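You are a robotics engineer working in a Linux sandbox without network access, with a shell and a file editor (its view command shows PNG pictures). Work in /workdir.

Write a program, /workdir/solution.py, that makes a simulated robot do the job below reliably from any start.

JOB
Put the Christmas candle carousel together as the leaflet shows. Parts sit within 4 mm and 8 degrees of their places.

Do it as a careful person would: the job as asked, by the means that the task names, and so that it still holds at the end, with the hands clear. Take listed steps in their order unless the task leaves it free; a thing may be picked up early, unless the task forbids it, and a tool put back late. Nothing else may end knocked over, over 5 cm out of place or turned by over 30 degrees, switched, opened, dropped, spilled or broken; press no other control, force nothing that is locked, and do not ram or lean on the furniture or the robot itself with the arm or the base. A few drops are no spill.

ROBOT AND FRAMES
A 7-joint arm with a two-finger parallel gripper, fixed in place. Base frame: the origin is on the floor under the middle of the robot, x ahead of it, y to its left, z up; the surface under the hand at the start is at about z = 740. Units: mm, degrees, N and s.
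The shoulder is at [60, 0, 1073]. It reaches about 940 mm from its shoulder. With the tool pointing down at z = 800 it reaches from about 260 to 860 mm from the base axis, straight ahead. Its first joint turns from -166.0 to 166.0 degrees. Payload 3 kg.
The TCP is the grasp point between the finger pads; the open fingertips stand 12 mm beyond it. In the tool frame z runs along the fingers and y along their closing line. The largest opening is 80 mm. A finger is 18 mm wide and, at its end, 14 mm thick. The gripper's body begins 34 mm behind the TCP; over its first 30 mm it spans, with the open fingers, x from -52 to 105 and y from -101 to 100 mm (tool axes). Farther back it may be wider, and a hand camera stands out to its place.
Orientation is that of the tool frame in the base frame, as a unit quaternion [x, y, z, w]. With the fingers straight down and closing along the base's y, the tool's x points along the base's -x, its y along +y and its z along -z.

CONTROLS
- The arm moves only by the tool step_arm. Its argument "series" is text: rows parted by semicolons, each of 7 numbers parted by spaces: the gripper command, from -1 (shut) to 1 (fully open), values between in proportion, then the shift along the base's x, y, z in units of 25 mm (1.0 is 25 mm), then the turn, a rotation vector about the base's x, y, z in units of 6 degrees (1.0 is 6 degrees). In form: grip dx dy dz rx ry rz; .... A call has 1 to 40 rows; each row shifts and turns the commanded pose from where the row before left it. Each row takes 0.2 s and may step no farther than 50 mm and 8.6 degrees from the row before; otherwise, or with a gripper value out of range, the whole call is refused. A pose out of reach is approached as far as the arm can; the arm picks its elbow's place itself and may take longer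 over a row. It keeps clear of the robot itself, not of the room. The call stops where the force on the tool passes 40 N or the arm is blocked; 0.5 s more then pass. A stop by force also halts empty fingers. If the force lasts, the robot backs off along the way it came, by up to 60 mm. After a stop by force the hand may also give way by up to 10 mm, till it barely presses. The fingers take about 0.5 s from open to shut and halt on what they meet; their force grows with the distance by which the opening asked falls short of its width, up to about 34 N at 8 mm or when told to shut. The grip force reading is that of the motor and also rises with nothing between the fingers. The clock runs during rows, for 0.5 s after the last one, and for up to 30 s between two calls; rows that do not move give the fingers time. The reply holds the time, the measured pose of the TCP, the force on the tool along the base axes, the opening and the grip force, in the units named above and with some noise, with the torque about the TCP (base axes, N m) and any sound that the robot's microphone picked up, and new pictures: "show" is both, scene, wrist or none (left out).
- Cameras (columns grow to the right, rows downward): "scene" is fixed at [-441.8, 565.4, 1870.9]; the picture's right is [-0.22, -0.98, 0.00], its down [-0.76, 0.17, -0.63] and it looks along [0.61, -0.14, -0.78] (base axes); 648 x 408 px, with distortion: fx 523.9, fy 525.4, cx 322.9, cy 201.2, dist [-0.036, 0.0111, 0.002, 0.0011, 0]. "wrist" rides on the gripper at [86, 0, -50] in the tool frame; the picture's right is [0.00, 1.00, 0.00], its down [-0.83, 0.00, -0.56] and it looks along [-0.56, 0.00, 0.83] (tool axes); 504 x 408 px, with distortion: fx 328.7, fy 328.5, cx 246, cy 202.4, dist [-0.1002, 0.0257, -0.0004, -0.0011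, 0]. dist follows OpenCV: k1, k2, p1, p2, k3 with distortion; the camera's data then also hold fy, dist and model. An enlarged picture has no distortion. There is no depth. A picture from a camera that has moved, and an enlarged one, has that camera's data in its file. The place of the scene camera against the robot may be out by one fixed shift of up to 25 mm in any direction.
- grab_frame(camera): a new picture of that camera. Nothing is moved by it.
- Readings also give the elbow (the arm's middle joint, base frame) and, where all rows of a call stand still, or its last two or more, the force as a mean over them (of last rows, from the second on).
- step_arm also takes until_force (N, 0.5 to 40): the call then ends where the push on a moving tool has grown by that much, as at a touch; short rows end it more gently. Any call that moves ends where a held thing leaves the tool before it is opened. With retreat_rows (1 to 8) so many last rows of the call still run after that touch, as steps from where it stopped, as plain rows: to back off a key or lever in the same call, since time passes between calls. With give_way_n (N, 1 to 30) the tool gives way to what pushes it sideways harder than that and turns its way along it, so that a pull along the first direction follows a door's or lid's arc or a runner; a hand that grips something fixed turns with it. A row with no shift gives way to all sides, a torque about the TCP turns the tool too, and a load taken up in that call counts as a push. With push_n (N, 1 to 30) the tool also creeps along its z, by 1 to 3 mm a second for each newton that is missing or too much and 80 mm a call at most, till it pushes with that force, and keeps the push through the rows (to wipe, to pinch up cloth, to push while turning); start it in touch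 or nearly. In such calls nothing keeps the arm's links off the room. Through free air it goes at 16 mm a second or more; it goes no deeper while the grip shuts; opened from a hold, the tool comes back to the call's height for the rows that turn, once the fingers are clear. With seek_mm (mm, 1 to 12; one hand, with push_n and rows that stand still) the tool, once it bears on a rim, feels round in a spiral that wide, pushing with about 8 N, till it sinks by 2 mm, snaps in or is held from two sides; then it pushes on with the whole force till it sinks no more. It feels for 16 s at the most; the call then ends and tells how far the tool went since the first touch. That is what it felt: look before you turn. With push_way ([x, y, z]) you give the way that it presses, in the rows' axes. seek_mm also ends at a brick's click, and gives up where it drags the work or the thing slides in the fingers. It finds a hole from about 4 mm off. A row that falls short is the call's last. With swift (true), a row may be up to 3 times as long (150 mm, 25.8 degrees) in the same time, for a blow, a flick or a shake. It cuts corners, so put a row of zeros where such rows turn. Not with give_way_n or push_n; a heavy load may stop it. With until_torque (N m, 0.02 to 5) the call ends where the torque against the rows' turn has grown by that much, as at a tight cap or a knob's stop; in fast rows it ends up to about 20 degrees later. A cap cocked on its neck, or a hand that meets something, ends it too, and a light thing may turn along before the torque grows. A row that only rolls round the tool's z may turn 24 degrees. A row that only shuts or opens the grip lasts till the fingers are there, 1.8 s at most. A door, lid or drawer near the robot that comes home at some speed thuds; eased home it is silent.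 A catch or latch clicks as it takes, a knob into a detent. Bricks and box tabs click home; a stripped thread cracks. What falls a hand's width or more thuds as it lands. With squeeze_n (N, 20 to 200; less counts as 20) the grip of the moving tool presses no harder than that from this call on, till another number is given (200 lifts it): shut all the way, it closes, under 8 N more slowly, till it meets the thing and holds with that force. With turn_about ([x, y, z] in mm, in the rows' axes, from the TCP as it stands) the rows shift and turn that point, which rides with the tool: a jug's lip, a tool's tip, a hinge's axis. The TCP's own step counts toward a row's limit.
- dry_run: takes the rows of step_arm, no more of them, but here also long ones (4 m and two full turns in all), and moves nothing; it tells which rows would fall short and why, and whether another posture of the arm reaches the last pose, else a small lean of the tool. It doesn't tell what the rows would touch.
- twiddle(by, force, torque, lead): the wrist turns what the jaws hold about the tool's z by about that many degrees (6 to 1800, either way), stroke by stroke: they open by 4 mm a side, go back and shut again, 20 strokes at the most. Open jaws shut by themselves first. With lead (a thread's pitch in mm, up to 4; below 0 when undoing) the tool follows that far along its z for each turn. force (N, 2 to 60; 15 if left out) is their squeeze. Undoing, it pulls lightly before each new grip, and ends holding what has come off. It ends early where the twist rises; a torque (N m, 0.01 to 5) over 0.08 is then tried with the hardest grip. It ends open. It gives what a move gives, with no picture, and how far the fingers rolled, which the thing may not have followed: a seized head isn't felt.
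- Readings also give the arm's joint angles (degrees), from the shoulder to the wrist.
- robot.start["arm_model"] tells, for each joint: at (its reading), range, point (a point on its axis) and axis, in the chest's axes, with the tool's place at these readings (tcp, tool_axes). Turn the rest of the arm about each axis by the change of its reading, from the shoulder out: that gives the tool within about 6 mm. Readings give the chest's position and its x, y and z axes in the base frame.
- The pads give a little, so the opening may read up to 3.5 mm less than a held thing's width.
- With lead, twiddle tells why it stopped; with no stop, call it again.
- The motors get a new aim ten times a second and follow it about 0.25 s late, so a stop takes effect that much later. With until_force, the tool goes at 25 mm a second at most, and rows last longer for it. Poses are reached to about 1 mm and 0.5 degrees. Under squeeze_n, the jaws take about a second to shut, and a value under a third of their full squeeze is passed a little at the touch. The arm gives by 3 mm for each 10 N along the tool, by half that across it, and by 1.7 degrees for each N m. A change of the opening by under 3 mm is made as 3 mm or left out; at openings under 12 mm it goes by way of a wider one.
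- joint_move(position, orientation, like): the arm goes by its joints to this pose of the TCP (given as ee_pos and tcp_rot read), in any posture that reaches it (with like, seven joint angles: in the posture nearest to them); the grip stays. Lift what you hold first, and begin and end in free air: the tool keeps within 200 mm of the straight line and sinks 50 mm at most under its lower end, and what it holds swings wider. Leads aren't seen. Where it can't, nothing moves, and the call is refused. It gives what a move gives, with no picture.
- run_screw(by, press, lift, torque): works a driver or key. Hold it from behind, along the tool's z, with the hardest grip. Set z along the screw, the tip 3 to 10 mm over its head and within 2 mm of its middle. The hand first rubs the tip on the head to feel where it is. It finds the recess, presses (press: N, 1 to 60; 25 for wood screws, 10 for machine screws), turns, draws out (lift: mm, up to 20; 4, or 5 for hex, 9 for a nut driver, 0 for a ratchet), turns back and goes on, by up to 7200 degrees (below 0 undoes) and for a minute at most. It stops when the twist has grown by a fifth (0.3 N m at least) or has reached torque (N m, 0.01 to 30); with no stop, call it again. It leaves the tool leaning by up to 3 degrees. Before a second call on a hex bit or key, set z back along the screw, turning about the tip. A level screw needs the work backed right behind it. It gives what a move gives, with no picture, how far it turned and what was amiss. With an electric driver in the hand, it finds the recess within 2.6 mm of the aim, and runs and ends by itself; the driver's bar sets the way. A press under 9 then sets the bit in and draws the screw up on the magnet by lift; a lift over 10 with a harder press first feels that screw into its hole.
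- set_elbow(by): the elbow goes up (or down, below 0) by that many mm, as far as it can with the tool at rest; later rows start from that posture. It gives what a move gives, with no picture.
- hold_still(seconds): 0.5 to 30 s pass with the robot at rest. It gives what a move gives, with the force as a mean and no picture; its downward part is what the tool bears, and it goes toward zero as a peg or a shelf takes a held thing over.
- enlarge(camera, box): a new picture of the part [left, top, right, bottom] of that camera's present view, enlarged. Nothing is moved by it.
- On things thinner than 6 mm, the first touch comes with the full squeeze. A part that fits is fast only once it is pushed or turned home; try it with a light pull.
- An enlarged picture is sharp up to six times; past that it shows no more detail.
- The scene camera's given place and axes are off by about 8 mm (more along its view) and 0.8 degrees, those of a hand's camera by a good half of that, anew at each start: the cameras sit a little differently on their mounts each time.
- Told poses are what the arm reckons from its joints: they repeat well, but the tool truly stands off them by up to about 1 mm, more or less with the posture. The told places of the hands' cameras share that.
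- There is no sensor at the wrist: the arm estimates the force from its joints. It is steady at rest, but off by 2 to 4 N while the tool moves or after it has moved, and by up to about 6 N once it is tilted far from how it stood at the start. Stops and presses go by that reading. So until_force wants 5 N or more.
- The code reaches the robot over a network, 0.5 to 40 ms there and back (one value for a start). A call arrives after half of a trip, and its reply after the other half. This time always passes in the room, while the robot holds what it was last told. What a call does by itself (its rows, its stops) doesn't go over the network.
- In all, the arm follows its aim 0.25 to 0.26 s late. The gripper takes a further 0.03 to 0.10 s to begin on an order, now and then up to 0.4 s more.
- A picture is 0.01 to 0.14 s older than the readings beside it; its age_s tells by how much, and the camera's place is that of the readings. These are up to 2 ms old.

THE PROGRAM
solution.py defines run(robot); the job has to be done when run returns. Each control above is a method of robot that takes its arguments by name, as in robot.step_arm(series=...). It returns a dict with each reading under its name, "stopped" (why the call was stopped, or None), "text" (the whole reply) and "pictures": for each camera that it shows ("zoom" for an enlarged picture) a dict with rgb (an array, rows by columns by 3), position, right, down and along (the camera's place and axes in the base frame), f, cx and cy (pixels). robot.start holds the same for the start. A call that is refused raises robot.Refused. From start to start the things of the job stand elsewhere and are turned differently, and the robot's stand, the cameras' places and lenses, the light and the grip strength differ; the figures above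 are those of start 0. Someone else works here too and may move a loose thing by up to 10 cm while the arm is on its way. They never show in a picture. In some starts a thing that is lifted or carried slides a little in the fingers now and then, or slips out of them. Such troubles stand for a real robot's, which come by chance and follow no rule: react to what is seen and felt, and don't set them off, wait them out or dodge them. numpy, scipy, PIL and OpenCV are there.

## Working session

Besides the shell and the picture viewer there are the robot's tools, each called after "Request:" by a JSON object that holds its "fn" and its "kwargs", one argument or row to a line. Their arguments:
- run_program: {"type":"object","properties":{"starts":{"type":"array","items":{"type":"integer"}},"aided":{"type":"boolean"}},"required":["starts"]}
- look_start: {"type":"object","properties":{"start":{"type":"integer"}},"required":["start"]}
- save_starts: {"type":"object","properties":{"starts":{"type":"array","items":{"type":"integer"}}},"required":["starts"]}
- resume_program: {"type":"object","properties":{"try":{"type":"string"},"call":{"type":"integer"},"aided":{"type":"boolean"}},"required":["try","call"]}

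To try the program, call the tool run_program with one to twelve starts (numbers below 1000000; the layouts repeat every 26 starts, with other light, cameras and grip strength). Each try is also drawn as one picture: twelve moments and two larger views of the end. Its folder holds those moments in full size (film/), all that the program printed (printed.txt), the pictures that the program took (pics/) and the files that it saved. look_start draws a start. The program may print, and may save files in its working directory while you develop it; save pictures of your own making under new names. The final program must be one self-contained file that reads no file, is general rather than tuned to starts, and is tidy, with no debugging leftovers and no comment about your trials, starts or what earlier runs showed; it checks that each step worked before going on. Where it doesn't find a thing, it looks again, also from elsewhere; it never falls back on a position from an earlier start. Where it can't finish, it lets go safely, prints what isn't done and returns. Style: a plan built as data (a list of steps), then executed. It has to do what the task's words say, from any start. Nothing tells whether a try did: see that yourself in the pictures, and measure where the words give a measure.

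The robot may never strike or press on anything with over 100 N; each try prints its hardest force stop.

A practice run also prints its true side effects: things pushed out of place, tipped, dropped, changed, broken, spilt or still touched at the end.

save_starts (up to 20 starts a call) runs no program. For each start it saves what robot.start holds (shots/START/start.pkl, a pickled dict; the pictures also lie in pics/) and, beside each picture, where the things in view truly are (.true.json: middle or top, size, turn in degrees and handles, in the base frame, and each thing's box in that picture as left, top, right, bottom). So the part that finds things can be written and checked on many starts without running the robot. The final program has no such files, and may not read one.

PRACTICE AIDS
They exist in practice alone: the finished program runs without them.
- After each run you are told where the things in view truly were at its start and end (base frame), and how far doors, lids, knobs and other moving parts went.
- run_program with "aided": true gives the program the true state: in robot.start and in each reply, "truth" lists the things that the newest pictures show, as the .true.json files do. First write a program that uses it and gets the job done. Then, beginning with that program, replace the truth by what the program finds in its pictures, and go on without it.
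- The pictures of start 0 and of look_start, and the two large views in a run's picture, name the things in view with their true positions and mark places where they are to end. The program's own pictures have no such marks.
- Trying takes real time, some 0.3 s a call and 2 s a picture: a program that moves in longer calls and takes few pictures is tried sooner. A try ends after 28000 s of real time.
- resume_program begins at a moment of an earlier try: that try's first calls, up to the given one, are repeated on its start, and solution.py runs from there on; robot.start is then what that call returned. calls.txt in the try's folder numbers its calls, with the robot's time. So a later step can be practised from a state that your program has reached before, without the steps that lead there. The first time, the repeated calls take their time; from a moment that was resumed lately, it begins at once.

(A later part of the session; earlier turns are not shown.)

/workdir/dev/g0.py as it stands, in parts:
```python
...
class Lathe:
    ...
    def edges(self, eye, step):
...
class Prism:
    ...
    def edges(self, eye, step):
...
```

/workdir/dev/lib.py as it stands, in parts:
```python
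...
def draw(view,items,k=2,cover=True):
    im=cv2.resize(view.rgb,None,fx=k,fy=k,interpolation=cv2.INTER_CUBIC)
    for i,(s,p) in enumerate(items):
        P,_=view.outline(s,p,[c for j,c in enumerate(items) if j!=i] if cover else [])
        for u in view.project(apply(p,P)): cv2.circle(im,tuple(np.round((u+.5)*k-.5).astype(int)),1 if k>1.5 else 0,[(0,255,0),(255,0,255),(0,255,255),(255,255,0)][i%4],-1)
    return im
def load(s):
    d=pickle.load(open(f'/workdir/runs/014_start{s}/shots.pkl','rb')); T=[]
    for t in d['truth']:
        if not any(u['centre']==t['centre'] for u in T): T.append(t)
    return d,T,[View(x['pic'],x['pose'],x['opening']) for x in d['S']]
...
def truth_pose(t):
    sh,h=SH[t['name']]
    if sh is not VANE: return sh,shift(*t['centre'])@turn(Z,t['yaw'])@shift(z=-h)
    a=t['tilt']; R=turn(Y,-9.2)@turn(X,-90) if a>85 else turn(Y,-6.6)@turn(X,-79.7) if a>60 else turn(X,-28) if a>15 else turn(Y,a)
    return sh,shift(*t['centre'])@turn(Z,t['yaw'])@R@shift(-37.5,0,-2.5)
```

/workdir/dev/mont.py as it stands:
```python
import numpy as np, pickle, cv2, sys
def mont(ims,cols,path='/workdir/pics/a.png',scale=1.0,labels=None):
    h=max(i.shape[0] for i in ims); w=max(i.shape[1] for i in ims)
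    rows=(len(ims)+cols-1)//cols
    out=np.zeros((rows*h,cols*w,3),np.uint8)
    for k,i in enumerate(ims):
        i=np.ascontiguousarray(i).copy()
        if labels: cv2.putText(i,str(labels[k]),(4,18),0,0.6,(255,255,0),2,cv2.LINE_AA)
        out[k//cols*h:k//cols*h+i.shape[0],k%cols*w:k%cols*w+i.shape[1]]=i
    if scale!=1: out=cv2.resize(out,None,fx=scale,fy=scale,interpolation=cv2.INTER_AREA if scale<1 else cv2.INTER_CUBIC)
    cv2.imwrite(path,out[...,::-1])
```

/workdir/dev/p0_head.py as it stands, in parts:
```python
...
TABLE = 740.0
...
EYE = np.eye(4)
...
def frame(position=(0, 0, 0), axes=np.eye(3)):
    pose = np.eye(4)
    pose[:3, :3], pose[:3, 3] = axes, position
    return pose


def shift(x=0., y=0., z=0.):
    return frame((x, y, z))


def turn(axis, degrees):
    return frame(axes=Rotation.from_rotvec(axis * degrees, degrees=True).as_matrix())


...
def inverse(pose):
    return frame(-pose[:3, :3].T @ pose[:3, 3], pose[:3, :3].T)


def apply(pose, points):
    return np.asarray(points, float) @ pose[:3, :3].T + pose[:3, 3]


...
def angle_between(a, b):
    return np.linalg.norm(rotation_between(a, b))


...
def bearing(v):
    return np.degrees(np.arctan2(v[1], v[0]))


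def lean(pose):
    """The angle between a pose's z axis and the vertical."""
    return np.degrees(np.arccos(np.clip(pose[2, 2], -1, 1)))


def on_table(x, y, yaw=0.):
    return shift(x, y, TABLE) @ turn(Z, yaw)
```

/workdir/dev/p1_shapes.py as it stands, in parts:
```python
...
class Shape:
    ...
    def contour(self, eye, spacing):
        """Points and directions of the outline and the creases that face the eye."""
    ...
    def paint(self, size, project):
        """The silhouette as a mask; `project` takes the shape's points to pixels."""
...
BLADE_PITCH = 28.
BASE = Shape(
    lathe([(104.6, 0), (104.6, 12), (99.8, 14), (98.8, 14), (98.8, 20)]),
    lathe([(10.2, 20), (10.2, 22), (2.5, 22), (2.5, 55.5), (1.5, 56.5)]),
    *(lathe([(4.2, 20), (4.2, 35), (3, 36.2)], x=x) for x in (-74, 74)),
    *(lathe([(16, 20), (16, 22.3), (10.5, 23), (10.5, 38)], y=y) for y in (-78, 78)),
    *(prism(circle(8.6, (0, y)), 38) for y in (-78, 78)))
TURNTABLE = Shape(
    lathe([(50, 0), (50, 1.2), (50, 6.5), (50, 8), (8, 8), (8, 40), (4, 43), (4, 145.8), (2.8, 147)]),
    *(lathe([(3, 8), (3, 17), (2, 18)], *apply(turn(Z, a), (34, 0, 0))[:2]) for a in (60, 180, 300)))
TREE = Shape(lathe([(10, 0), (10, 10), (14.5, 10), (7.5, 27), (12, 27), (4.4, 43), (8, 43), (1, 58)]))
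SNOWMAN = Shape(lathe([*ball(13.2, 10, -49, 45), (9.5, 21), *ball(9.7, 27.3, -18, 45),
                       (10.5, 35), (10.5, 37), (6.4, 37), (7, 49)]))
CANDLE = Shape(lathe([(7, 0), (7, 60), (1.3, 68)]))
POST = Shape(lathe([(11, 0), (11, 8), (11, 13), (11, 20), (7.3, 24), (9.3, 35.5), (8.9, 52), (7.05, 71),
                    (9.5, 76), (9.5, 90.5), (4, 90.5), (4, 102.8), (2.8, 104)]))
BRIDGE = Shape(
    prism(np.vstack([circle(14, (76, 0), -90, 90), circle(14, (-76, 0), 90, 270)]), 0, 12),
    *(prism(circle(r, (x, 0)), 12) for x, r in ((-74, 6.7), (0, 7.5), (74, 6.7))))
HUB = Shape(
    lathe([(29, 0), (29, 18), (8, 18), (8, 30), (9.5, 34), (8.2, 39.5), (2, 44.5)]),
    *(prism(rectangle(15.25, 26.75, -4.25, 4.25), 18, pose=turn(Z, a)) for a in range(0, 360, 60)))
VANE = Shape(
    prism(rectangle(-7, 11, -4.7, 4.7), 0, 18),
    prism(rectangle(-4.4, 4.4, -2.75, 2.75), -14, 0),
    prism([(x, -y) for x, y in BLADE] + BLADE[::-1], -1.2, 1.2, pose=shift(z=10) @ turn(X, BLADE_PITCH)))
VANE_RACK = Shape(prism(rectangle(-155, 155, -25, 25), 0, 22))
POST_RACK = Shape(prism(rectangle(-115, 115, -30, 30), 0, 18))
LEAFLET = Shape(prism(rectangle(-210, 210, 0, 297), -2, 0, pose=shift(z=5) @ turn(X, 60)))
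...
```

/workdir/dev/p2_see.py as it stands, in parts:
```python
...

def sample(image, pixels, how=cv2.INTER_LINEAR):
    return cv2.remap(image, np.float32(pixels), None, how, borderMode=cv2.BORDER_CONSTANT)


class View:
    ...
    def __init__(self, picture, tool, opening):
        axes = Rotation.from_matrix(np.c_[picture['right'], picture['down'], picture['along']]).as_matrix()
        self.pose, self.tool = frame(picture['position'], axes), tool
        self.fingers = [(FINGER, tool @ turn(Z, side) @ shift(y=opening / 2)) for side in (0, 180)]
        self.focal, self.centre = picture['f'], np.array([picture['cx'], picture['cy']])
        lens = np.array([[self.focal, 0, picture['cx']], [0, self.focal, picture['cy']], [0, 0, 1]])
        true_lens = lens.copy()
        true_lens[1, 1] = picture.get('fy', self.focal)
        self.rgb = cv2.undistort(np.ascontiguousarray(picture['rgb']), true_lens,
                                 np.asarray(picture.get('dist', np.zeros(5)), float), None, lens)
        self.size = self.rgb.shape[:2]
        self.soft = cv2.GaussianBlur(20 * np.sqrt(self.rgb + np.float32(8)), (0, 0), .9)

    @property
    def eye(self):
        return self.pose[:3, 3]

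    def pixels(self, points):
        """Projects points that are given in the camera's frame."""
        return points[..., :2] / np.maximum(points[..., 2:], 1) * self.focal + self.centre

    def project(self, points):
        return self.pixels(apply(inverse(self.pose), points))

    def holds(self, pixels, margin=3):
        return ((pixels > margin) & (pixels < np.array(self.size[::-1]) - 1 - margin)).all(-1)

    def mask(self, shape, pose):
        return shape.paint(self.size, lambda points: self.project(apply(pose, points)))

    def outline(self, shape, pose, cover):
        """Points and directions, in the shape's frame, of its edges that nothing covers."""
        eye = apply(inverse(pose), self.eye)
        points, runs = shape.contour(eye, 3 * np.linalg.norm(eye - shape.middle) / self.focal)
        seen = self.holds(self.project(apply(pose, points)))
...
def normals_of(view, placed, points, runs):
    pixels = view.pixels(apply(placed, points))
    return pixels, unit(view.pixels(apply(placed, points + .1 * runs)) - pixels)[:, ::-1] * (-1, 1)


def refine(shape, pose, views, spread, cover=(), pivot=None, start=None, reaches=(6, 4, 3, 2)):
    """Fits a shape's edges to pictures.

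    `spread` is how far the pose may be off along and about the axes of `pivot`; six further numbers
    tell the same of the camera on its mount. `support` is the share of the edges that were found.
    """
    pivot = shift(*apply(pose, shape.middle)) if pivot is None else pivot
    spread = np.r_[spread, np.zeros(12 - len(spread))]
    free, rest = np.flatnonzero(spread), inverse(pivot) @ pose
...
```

View /workdir/pics/a.png

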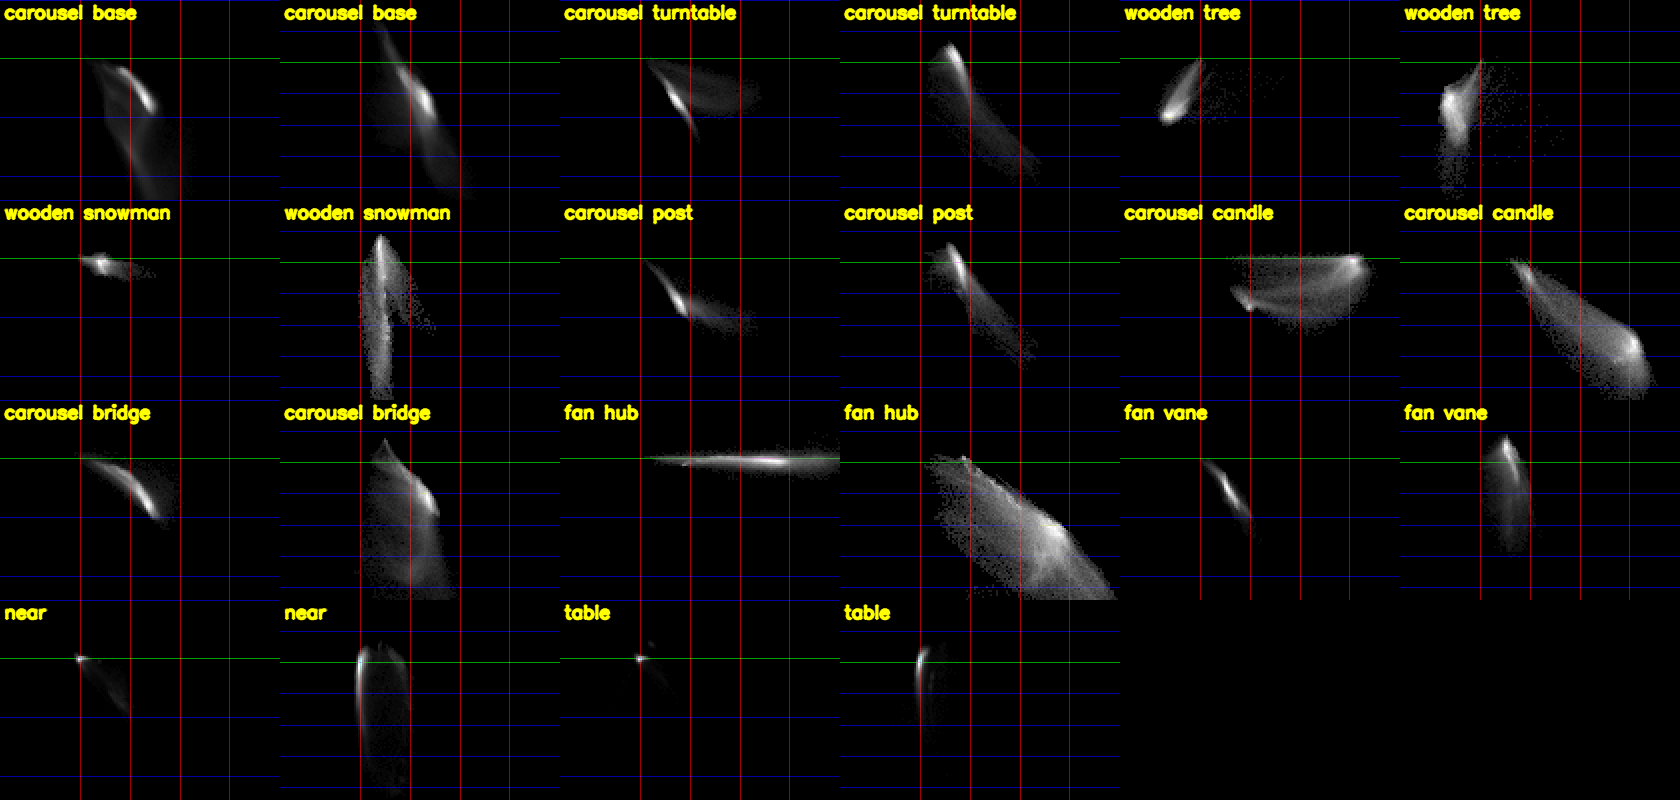

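```bash
cd /workdir/dev; python3 - <<'EOF'
s=open('p2_see.py').read()
s=s.replace('''def sample(image, pixels, how=cv2.INTER_LINEAR):
    return cv2.remap(image, np.float32(pixels), None, how, borderMode=cv2.BORDER_CONSTANT)
''','''def sample(image, pixels):
    return cv2.remap(image, np.float32(pixels), None, cv2.INTER_LINEAR, borderMode=cv2.BORDER_CONSTANT)


def grow(mask, by):
    return cv2.dilate(mask, cv2.getStructuringElement(cv2.MORPH_ELLIPSE, (2 * by + 1,) * 2))


def table_tint(views):
    """The table's hue and brightness: the coolest of the colours that fill much of the pictures."""
    hues = np.vstack([view.hues()[::6, ::6].reshape(-1, 3) for view in views])
    hues = hues[(hues[:, 1] < .13) & (hues[:, 2] > 3.6)]
    tint = np.median(hues[hues[:, 0] < np.percentile(hues[:, 0], 15)], 0)
    for _ in range(3):
        tint = np.median(hues[np.abs(hues - tint)[:, :2].max(1) < .07], 0)
    return tint
''')
s=s.replace('''(0, 0), .9)

    @property''','''(0, 0), .9)
        across, down = (cv2.Sobel(self.soft, -1, *way, scale=.125) for way in ((1, 0), (0, 1)))
        grain = np.dstack([(across ** 2 - down ** 2).sum(2), 2 * (across * down).sum(2)])
        self.grain = cv2.GaussianBlur(grain / ((across ** 2 + down ** 2).sum(2, keepdims=True) + 25), (0, 0), 1.2)
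        self.colours, self.clear, self.over_table = {}, None, None

    def hues(self):
        """Red and blue against green, and the brightness, all as logarithms."""
        red, green, blue = cv2.split(np.log(cv2.GaussianBlur(np.float32(self.rgb), (0, 0), .8) + 6))
        return np.dstack([red - green, blue - green, green])

    def sort_colours(self, tint):
        red, blue, light = cv2.split(self.hues() - np.float32(tint))
        wood = (red > .13) & (red < .85) & (blue < -.12)
        self.colours = {'table': (np.abs(red) < .1) & (np.abs(blue) < .1),
                        'green': (red < -.08) & (blue < -.15),
                        'red': (red > .8) | (red > .45) & (blue > -.12),
                        'pale': wood & (red - light / 4 < .7),
                        'dark': wood & (red - light / 4 > .55),
                        'grey': (red > .1) & (red < .45) & (blue > -.13)}
        self.clear = grow(sum(self.mask(*finger) for finger in self.fingers), 5) == 0

    @property''')
s=s.replace('''    def holds(self,''','''    def ground(self):
        """Where the ray of each pixel meets the level of the table."""
        pixels = np.dstack(np.meshgrid(*map(np.arange, self.size[::-1])))
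        rays = np.dstack([(pixels - self.centre) / self.focal, np.ones(self.size)]) @ self.pose[:3, :3].T
        return (self.eye + rays * (TABLE - self.eye[2]) / np.minimum(rays[..., 2:], -1e-3))[..., :2]

    def holds(self,''')
s=s.replace('''def refine(''','''def glance(shape, pose, views):
    """A quick measure of how well the pictures' grain follows the shape's edges."""
    marks = [np.zeros(10)]
    for view in views:
        placed = inverse(view.pose) @ pose
        eye = inverse(placed)[:3, 3]
        pixels, normals = normals_of(view, placed, *shape.contour(eye, 3 * np.linalg.norm(eye) / view.focal))
        seen = view.holds(pixels)
        if seen.any():
            (a, b), (x, y) = sample(view.grain, pixels[None, seen])[0].T, normals[seen].T
            marks.append(a * (x * x - y * y) + b * 2 * x * y)
    return np.concatenate(marks).mean()


def refine(''')
open('p2_see.py','w').write(s)
EOF
cat > p4_world.py <<'EOF'
# ---------------------------------------------------------------- what is on the table

def resting(shape, pose):
    """The pose, lowered until the shape touches the level z = 0."""
    return shift(z=-apply(pose, shape.corners)[:, 2].min()) @ pose


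def toppled(shape, *angles):
    return [EYE] + [resting(shape, turn(Y, angle)) for angle in angles]


RACK_TOP = 22.
BLADE_FLAT = shift(z=1.2) @ turn(X, -BLADE_PITCH) @ shift(z=-10)
VANE_RESTS = [resting(VANE, turn(Y, pitch) @ turn(X, roll))
              for pitch, roll in ((-9.2, -90), (-6.6, -79.7), (-9.4, 90), (6.5, 152))]

# `fold` is the number of like positions in a full turn, `rests` are the poses in which a thing lies still.
Kind = namedtuple('Kind', 'name shape colour count fold rests')
ROUND = 24
KINDS = {kind.name: kind for kind in (
    Kind('base', BASE, 'dark', 1, 2, [EYE]),
    Kind('leaflet', LEAFLET, 'grey', 1, 1, [EYE]),
    Kind('vane rack', VANE_RACK, 'pale', 1, 2, [EYE]),
    Kind('post rack', POST_RACK, 'pale', 1, 2, [EYE]),
    Kind('bridge', BRIDGE, 'dark', 1, 2, [EYE]),
    Kind('turntable', TURNTABLE, 'pale', 1, 3, toppled(TURNTABLE, 108.4)),
    Kind('hub', HUB, 'red', 1, 6, [EYE]),
    Kind('candle', CANDLE, 'red', 2, ROUND, toppled(CANDLE, 90)),
    Kind('post', POST, 'pale', 2, ROUND, toppled(POST, 91.2)),
    Kind('tree', TREE, 'green', 2, ROUND, toppled(TREE, 98.4)),
    Kind('snowman', SNOWMAN, 'grey', 1, ROUND, toppled(SNOWMAN, 95.7)),
    Kind('vane', VANE, 'pale', 6, 1, VANE_RESTS + [BLADE_FLAT, shift(z=RACK_TOP) @ BLADE_FLAT]))}

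# Where parts may stand in their racks.
PERCHES = {
    'candle': ('post rack', [shift(55 * k - 82.5, 0, 6) for k in range(4)]),
    'post': ('post rack', [shift(55 * k - 82.5, 0, 18.5) for k in range(4)]),
    'vane': ('vane rack', [shift(52 * k - 130, 0, RACK_TOP) @ turn(Z, side) @ turn(Y, 3)
                           for k in range(6) for side in (90, -90)])}

CELL, SPAN = 4., 1200.
GRID = np.dstack(np.meshgrid(*[np.arange(-SPAN, SPAN, CELL)] * 2))


def at_level(points, z):
    return np.concatenate([points, np.full(points.shape[:-1] + (1,), z)], -1)


class Thing:
    """A thing and its pose; once fitted, it follows its holder."""

    def __init__(self, kind, pose):
        self.kind, self.shape, self.holder, self.local = kind, kind.shape, None, pose

    @property
    def pose(self):
        return self.local if self.holder is None else self.holder.pose @ self.local

    @pose.setter
    def pose(self, pose):
        self.local = pose if self.holder is None else inverse(self.holder.pose) @ pose

    @property
    def middle(self):
        return apply(self.pose, self.shape.middle)


class World:
    """The things that the wrist camera has found."""

    def __init__(self):
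        self.things, self.mount, self.tint, self.top = [], EYE, None, None

    def all(self, name):
        return [thing for thing in self.things if thing.kind.name == name]

    def cover(self, *leave):
        return [(thing.shape, thing.pose) for thing in self.things if thing not in leave]

    def take_in(self, view):
        view.sort_colours(self.tint)
        if self.top is not None:
            view.over_table = sample(self.top, (view.ground() + SPAN) / CELL) > 0
        return view

    def map_table(self, views):
        self.tint, self.top = table_tint(views), None
        table = sum(sample(np.float32(self.take_in(view).colours['table'] & view.clear),
                           view.project(at_level(GRID, TABLE))) * (view.pose[2, 2] < -.7) for view in views)
        table = cv2.morphologyEx(np.uint8(table > .5), cv2.MORPH_OPEN, np.ones((7, 7)))
        outlines = cv2.findContours(table, cv2.RETR_EXTERNAL, cv2.CHAIN_APPROX_SIMPLE)[0]
        self.top = cv2.fillConvexPoly(np.zeros_like(table), cv2.convexHull(max(outlines, key=cv2.contourArea)), 1)
        for view in views:
            self.take_in(view)

    def evidence(self, kind, view, *leave):
        """Per pixel: 1 for the kind's colour where no known thing explains it, -1 for bare table."""
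        alike, other = np.zeros((2, *view.size), np.uint8)
        for thing in self.things:
            if thing not in leave:
                same = thing.kind.colour == kind.colour or thing.shape in (LEAFLET, BASE) and kind.colour != 'green'
                (alike if same else other)[:] |= view.mask(thing.shape, thing.pose)
        alike, own = grow(alike, 2), view.colours[kind.colour]
        marks = np.where(own, 1., -.3 * (other == 0)) * (alike == 0) * view.over_table
        return np.float32(np.where(view.colours['table'], -1, marks) * view.clear)

    @staticmethod
    def seeing(views, point, most=4):
        """The views that have the point nearest to their middles."""
        away = [np.linalg.norm(view.project(point) - view.centre) for view in views]
        return [views[i] for i in np.argsort(away) if views[i].holds(views[i].project(point), 12)
                and views[i].clear[tuple(np.int32(views[i].project(point)[::-1]))]][:most]

    @staticmethod
    def spots(kind, marks):
        """Places on the table where the kind's colour gathers, the strongest first."""
        level = at_level(GRID, TABLE + min(kind.shape.middle[2], 20))
        seen = sum(sample(np.dstack([np.maximum(mark, 0), np.float32(view.clear)]), view.project(level))
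                   for view, mark in marks.items())
        blur = min(kind.shape.size / 6, 40) / CELL
        heap = cv2.GaussianBlur(seen[..., 0] / np.maximum(seen[..., 1], 1), (0, 0), blur)
        peaks = (heap == grow(heap, int(2 * blur) + 2)) & (heap > .06)
        return GRID[peaks][np.argsort(-heap[peaks])][:kind.count + 6]

    @staticmethod
    def guesses(kind, spot, marks):
        """Resting poses near a spot whose silhouettes best cover the kind's colour."""
        shape = kind.shape
        step = max(1.5, shape.size / 70)
        half, slack = int(.75 * shape.size / step) + 4, int((.3 * shape.size + 10) / step)
        offsets = np.arange(-half - slack, half + slack + 1) * step
        found = []
        for rest in kind.rests:
            middle = apply(rest, shape.middle)
            level = TABLE + min(middle[2], 20)
            plane = at_level(np.dstack(np.meshgrid(offsets, offsets)) + spot, level)
            flat = {view: sample(np.dstack([mark, np.maximum(mark, 0)]), view.project(plane))
                    for view, mark in marks.items()}
            turns = rest is not EYE or shape not in (BASE, TURNTABLE, HUB) and kind.fold != ROUND
            yaws = np.arange(0, 360 / (kind.fold if rest is EYE else 1), 5 + 5 * (shape.size < 150)) if turns else [0]
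            for yaw in yaws:
                pose = on_table(*spot, yaw) @ shift(*-middle[:2]) @ rest
                score, area = 0, 0
                for view in marks:
                    def cast(points):
                        rays = apply(pose, points) - view.eye
                        return (view.eye[:2] + rays[:, :2] * (level - view.eye[2]) / np.minimum(rays[:, 2:], -1)
                                - spot) / step + half
                    mask = shape.paint((2 * half + 1,) * 2, cast)
                    pattern = np.float32(np.dstack([mask, -1. * (grow(mask, 4) - mask)]))
                    score = score + cv2.matchTemplate(flat[view], pattern, cv2.TM_CCORR)
                    area += int(mask.sum())
                _, best, _, cell = cv2.minMaxLoc(score)
                found.append((best / (area + 1), id(rest), shift(*(np.array(cell) - slack) * step) @ pose))
        found.sort(key=lambda guess: -guess[0])
        kept = []
        for score, rest, pose in found:
            if score > max(.05, .5 * found[0][0]) and all(
                    rest != other or angle_between(pose, seen) > 30 for other, seen in kept):
                kept.append((rest, pose))
        return [pose for _, pose in kept[:6]]

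    def settle(self, kind, pose, views, *leave, spin=False):
        """Fits a resting thing; `spin` first tries all turns of a round body about its own axis."""
        cover = self.cover(*leave)
        spread = [5, 5, .4, .4, .4, 0 if kind.fold == ROUND and lean(pose) < 20 else 6]
        fit = refine(kind.shape, pose, views, spread, cover, reaches=(8, 5, 3, 2))
        if spin and kind.shape in (BASE, TURNTABLE, HUB):
            poses = [fit.pose @ turn(Z, angle) for angle in np.arange(0, 360 / kind.fold, 2)]
            pose = max(poses, key=lambda pose: glance(kind.shape, pose, views))
            fit = refine(kind.shape, pose, views, spread, cover, reaches=(4, 3, 2))
        return fit

    @staticmethod
    def fill(shape, pose, marks):
        """How well the silhouette agrees with the colours, from -1 to 1."""
        total, area = 0, 1
        for view, mark in marks.items():
            mask = view.mask(shape, pose)
            total += (mark * mask).sum() - (np.maximum(mark, 0) * (grow(mask, 5) - grow(mask, 1))).sum()
            area += int(mask[view.clear & view.over_table].sum())
        return total / area

    def find(self, kind, views):
        """Adds the things of this kind that are not known yet, as far as the pictures show them."""
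        if len(self.all(kind.name)) >= kind.count:
            return
        marks = {view: self.evidence(kind, view) for view in views}
        rack, perches = PERCHES.get(kind.name, (None, ()))
        poses = [thing.pose @ perch for thing in self.all(rack) for perch in perches]
        for spot in self.spots(kind, marks):
            near = self.seeing(views, np.r_[spot, TABLE + 10], 3)
            poses += self.guesses(kind, spot, {view: marks[view] for view in near}) if near else []
        fits = []
        for pose in poses:
            near = self.seeing(views, apply(pose, kind.shape.middle * (1, .2, .2)))
            if near and self.fill(kind.shape, pose, {view: marks[view] for view in near}) > -.15:
                fits.append((self.settle(kind, pose, near, spin=True), near))
        while fits and len(self.all(kind.name)) < kind.count:
            fills = [self.fill(kind.shape, fit.pose, {view: marks[view] for view in near}) for fit, near in fits]
            merits = [fit.support + fill if fill > .08 else 0 for (fit, _), fill in zip(fits, fills)]
            best = int(np.argmax(merits))
            note('find', kind.name, fits[best][0].pose, fits[best][0].support, fills[best])
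            if merits[best] < .75:
                break
            self.things.append(Thing(kind, fits.pop(best)[0].pose))
            marks = {view: self.evidence(kind, view) for view in views}

    def calibrate(self, views):
        """Finds how the camera sits on its mount from pictures of the base, taken from several sides."""
        base, = self.all('base')
        spread = [10, 10, .5, 0, 0, 4, 6, 6, 12, .6, .6, .6]
        fits = [refine(BASE, base.pose, views, spread, start=depth * np.eye(12)[8], reaches=(16, 10, 6, 4))
                for depth in (-24, -12, 0, 12, 24)]
        fit = max(fits, key=lambda fit: fit.support)
        for view in views:
            view.pose = view.pose @ fit.mount
        pose = self.settle(base.kind, fit.pose, views, base, spin=True).pose
        for view in views:
            view.pose = view.pose @ inverse(fit.mount)
        fit = refine(BASE, shift(z=TABLE - pose[2, 3]) @ frame(pose[:3, 3]) @ turn(Z, bearing(pose[:3, 0])), views,
                     spread, start=np.r_[np.zeros(6), fit.moved[6:]], reaches=(6, 4, 3, 3, 2, 2))
        note('calibrate', fit.moved[6:], fit.support)
        if fit.support > .55:
            base.pose, self.mount = fit.pose, fit.mount
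        return fit.support > .55


EOF
cat >> lib.py <<'EOF'
NOTES=[]
def fmt(a):
    if isinstance(a,np.ndarray) and a.shape==(4,4):
        y,p,r=Rotation.from_matrix(a[:3,:3]).as_euler('ZYX',degrees=True) if abs(a[2,0])<.9999 else (bearing(a[:3,2]),90,0)
        return f'({a[0,3]:.1f} {a[1,3]:.1f} {a[2,3]:.1f}|{y:.1f} {p:.1f} {r:.1f})'
    if isinstance(a,np.ndarray): return str(np.round(a,2))
    return f'{a:.2f}' if isinstance(a,(float,np.floating)) else str(a)
def note(*a): NOTES.append(' '.join(map(fmt,a)))
def check(W,T):
    out=[]
    for t in T:
        sh,P=truth_pose(t); c=[x for x in W.things if x.shape is sh]
        if not c: out.append(f"MISS {t['name']}"); continue
        x=min(c,key=lambda x:np.linalg.norm(x.middle-apply(P,sh.middle))); e=np.linalg.norm(x.middle-apply(P,sh.middle))
        a=min(angle_between(P,x.pose@turn(Z,k*360/x.kind.fold)) for k in range(x.kind.fold)) if x.kind.fold!=ROUND else abs(lean(P)-lean(x.pose))
        if e>2.2 or a>3: out.append(f"{x.kind.name}@{t['centre'][:2]} t{t['tilt']} e{e:.1f} a{a:.0f}")
    return out
EOF
cat > f_test.py <<'EOF'
from lib import *
ims=[]
for s in eval(sys.argv[1]):
    d,T,V=load(s); NOTES.clear(); t=time.time(); W=World(); S=V[:9]; C=V[9:]
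    W.map_table(S); W.find(KINDS['base'],S); W.find(KINDS['leaflet'],S); W.calibrate(C); t1=time.time()-t
    for v in V: v.pose=v.pose@W.mount
    W.things=W.all('base'); W.map_table(V); ts=[]
    for k in KINDS.values(): t=time.time(); W.find(k,V); ts.append(round(time.time()-t,1))
    print(s,len(W.things),round(t1,1),ts,check(W,T))
    if len(sys.argv)>2: print('\n'.join(NOTES))
    ims+=[draw(V[i],W.cover(),1.5)[::-1,::-1] for i in (6,7)]
    pickle.dump([(x.kind.name,x.pose) for x in W.things],open(f'w{s}.pkl','wb'))
mont(ims[:6],3,scale=.8)
EOF
python3 f_test.py "[10]" v
```

```text
10 19 4.9 [0.0, 2.6, 1.5, 1.7, 1.0, 2.1, 0.6, 0.8, 2.6, 0.8, 1.1, 15.6] ['post@[289.0, 598.0] t0 e56.3 a0']
find base (552.1 448.0 740.3|132.8 0.2 -0.3) 0.40 0.91
find leaflet (746.0 575.8 740.0|-52.6 0.1 0.0) 0.95 0.82
calibrate [-1.92  2.57 14.48 -0.01  0.17 -0.2 ] 0.75
find leaflet (745.1 572.8 740.4|-52.5 -0.1 -0.2) 0.93 0.76
find vane rack (799.4 188.7 739.5|146.1 0.1 -0.2) 0.83 0.96
find post rack (311.6 584.5 740.4|147.7 -0.2 -0.3) 0.67 0.83
find bridge (354.1 374.5 739.3|148.1 -0.1 -0.1) 0.74 0.85
find turntable (447.4 730.0 739.4|47.9 -0.0 0.1) 0.82 0.92
find hub (746.3 400.9 739.3|18.6 0.1 0.0) 0.70 0.92
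find candle (382.1 540.1 746.2|147.7 -0.1 -0.2) 0.79 0.80
find candle (335.1 569.5 746.3|147.7 -0.1 -0.2) 0.75 0.79
find post (723.7 -12.5 751.5|-140.5 88.7 180.0) 0.43 0.56
find post (241.6 628.3 759.1|147.7 -0.1 -0.3) 0.64 0.18
find tree (502.4 658.7 739.7|-0.0 -0.0 0.1) 0.80 0.78
find tree (254.9 458.3 739.9|-0.0 -0.0 0.1) 0.73 0.75
find snowman (605.4 275.2 739.8|-0.0 0.0 -0.0) 0.71 0.78
find vane (454.2 292.4 745.2|-40.8 -6.5 -79.8) 0.75 0.91
find vane (661.2 121.5 745.7|2.5 -9.2 -90.1) 0.75 0.89
find vane (810.2 329.7 745.8|-1.6 -9.2 -89.9) 0.74 0.86
find vane (896.2 48.6 754.3|63.3 -0.1 -28.0) 0.75 0.36
find vane (734.0 233.2 761.9|56.0 2.9 -0.2) 0.67 0.43
find vane (413.6 221.5 732.4|-49.8 0.0 -28.0) 0.22 0.41
```

```bash
cd /workdir; ls dev; wc -l dev/*.py
```

```text
ba.py
c_test.py
cal1.pkl
col.py
f_test.py
g0.py
k_test.py
lay.py
lib.py
m_base.py
m_hand.py
m_parts.py
mont.py
mounts.pkl
p0_head.py
p1_shapes.py
p2_see.py
p3_arm.py
p4_world.py
rest.py
t.py
w10.pkl
x0.py
   45 dev/ba.py
   12 dev/c_test.py
   27 dev/col.py
   13 dev/f_test.py
  138 dev/g0.py
   19 dev/k_test.py
   16 dev/lay.py
   40 dev/lib.py
   20 dev/m_base.py
   24 dev/m_hand.py
   76 dev/m_parts.py
   11 dev/mont.py
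   79 dev/p0_head.py
  142 dev/p1_shapes.py
  163 dev/p2_see.py
  125 dev/p3_arm.py
  228 dev/p4_world.py
   19 dev/rest.py
   30 dev/t.py
   70 dev/x0.py
 1297 total
```

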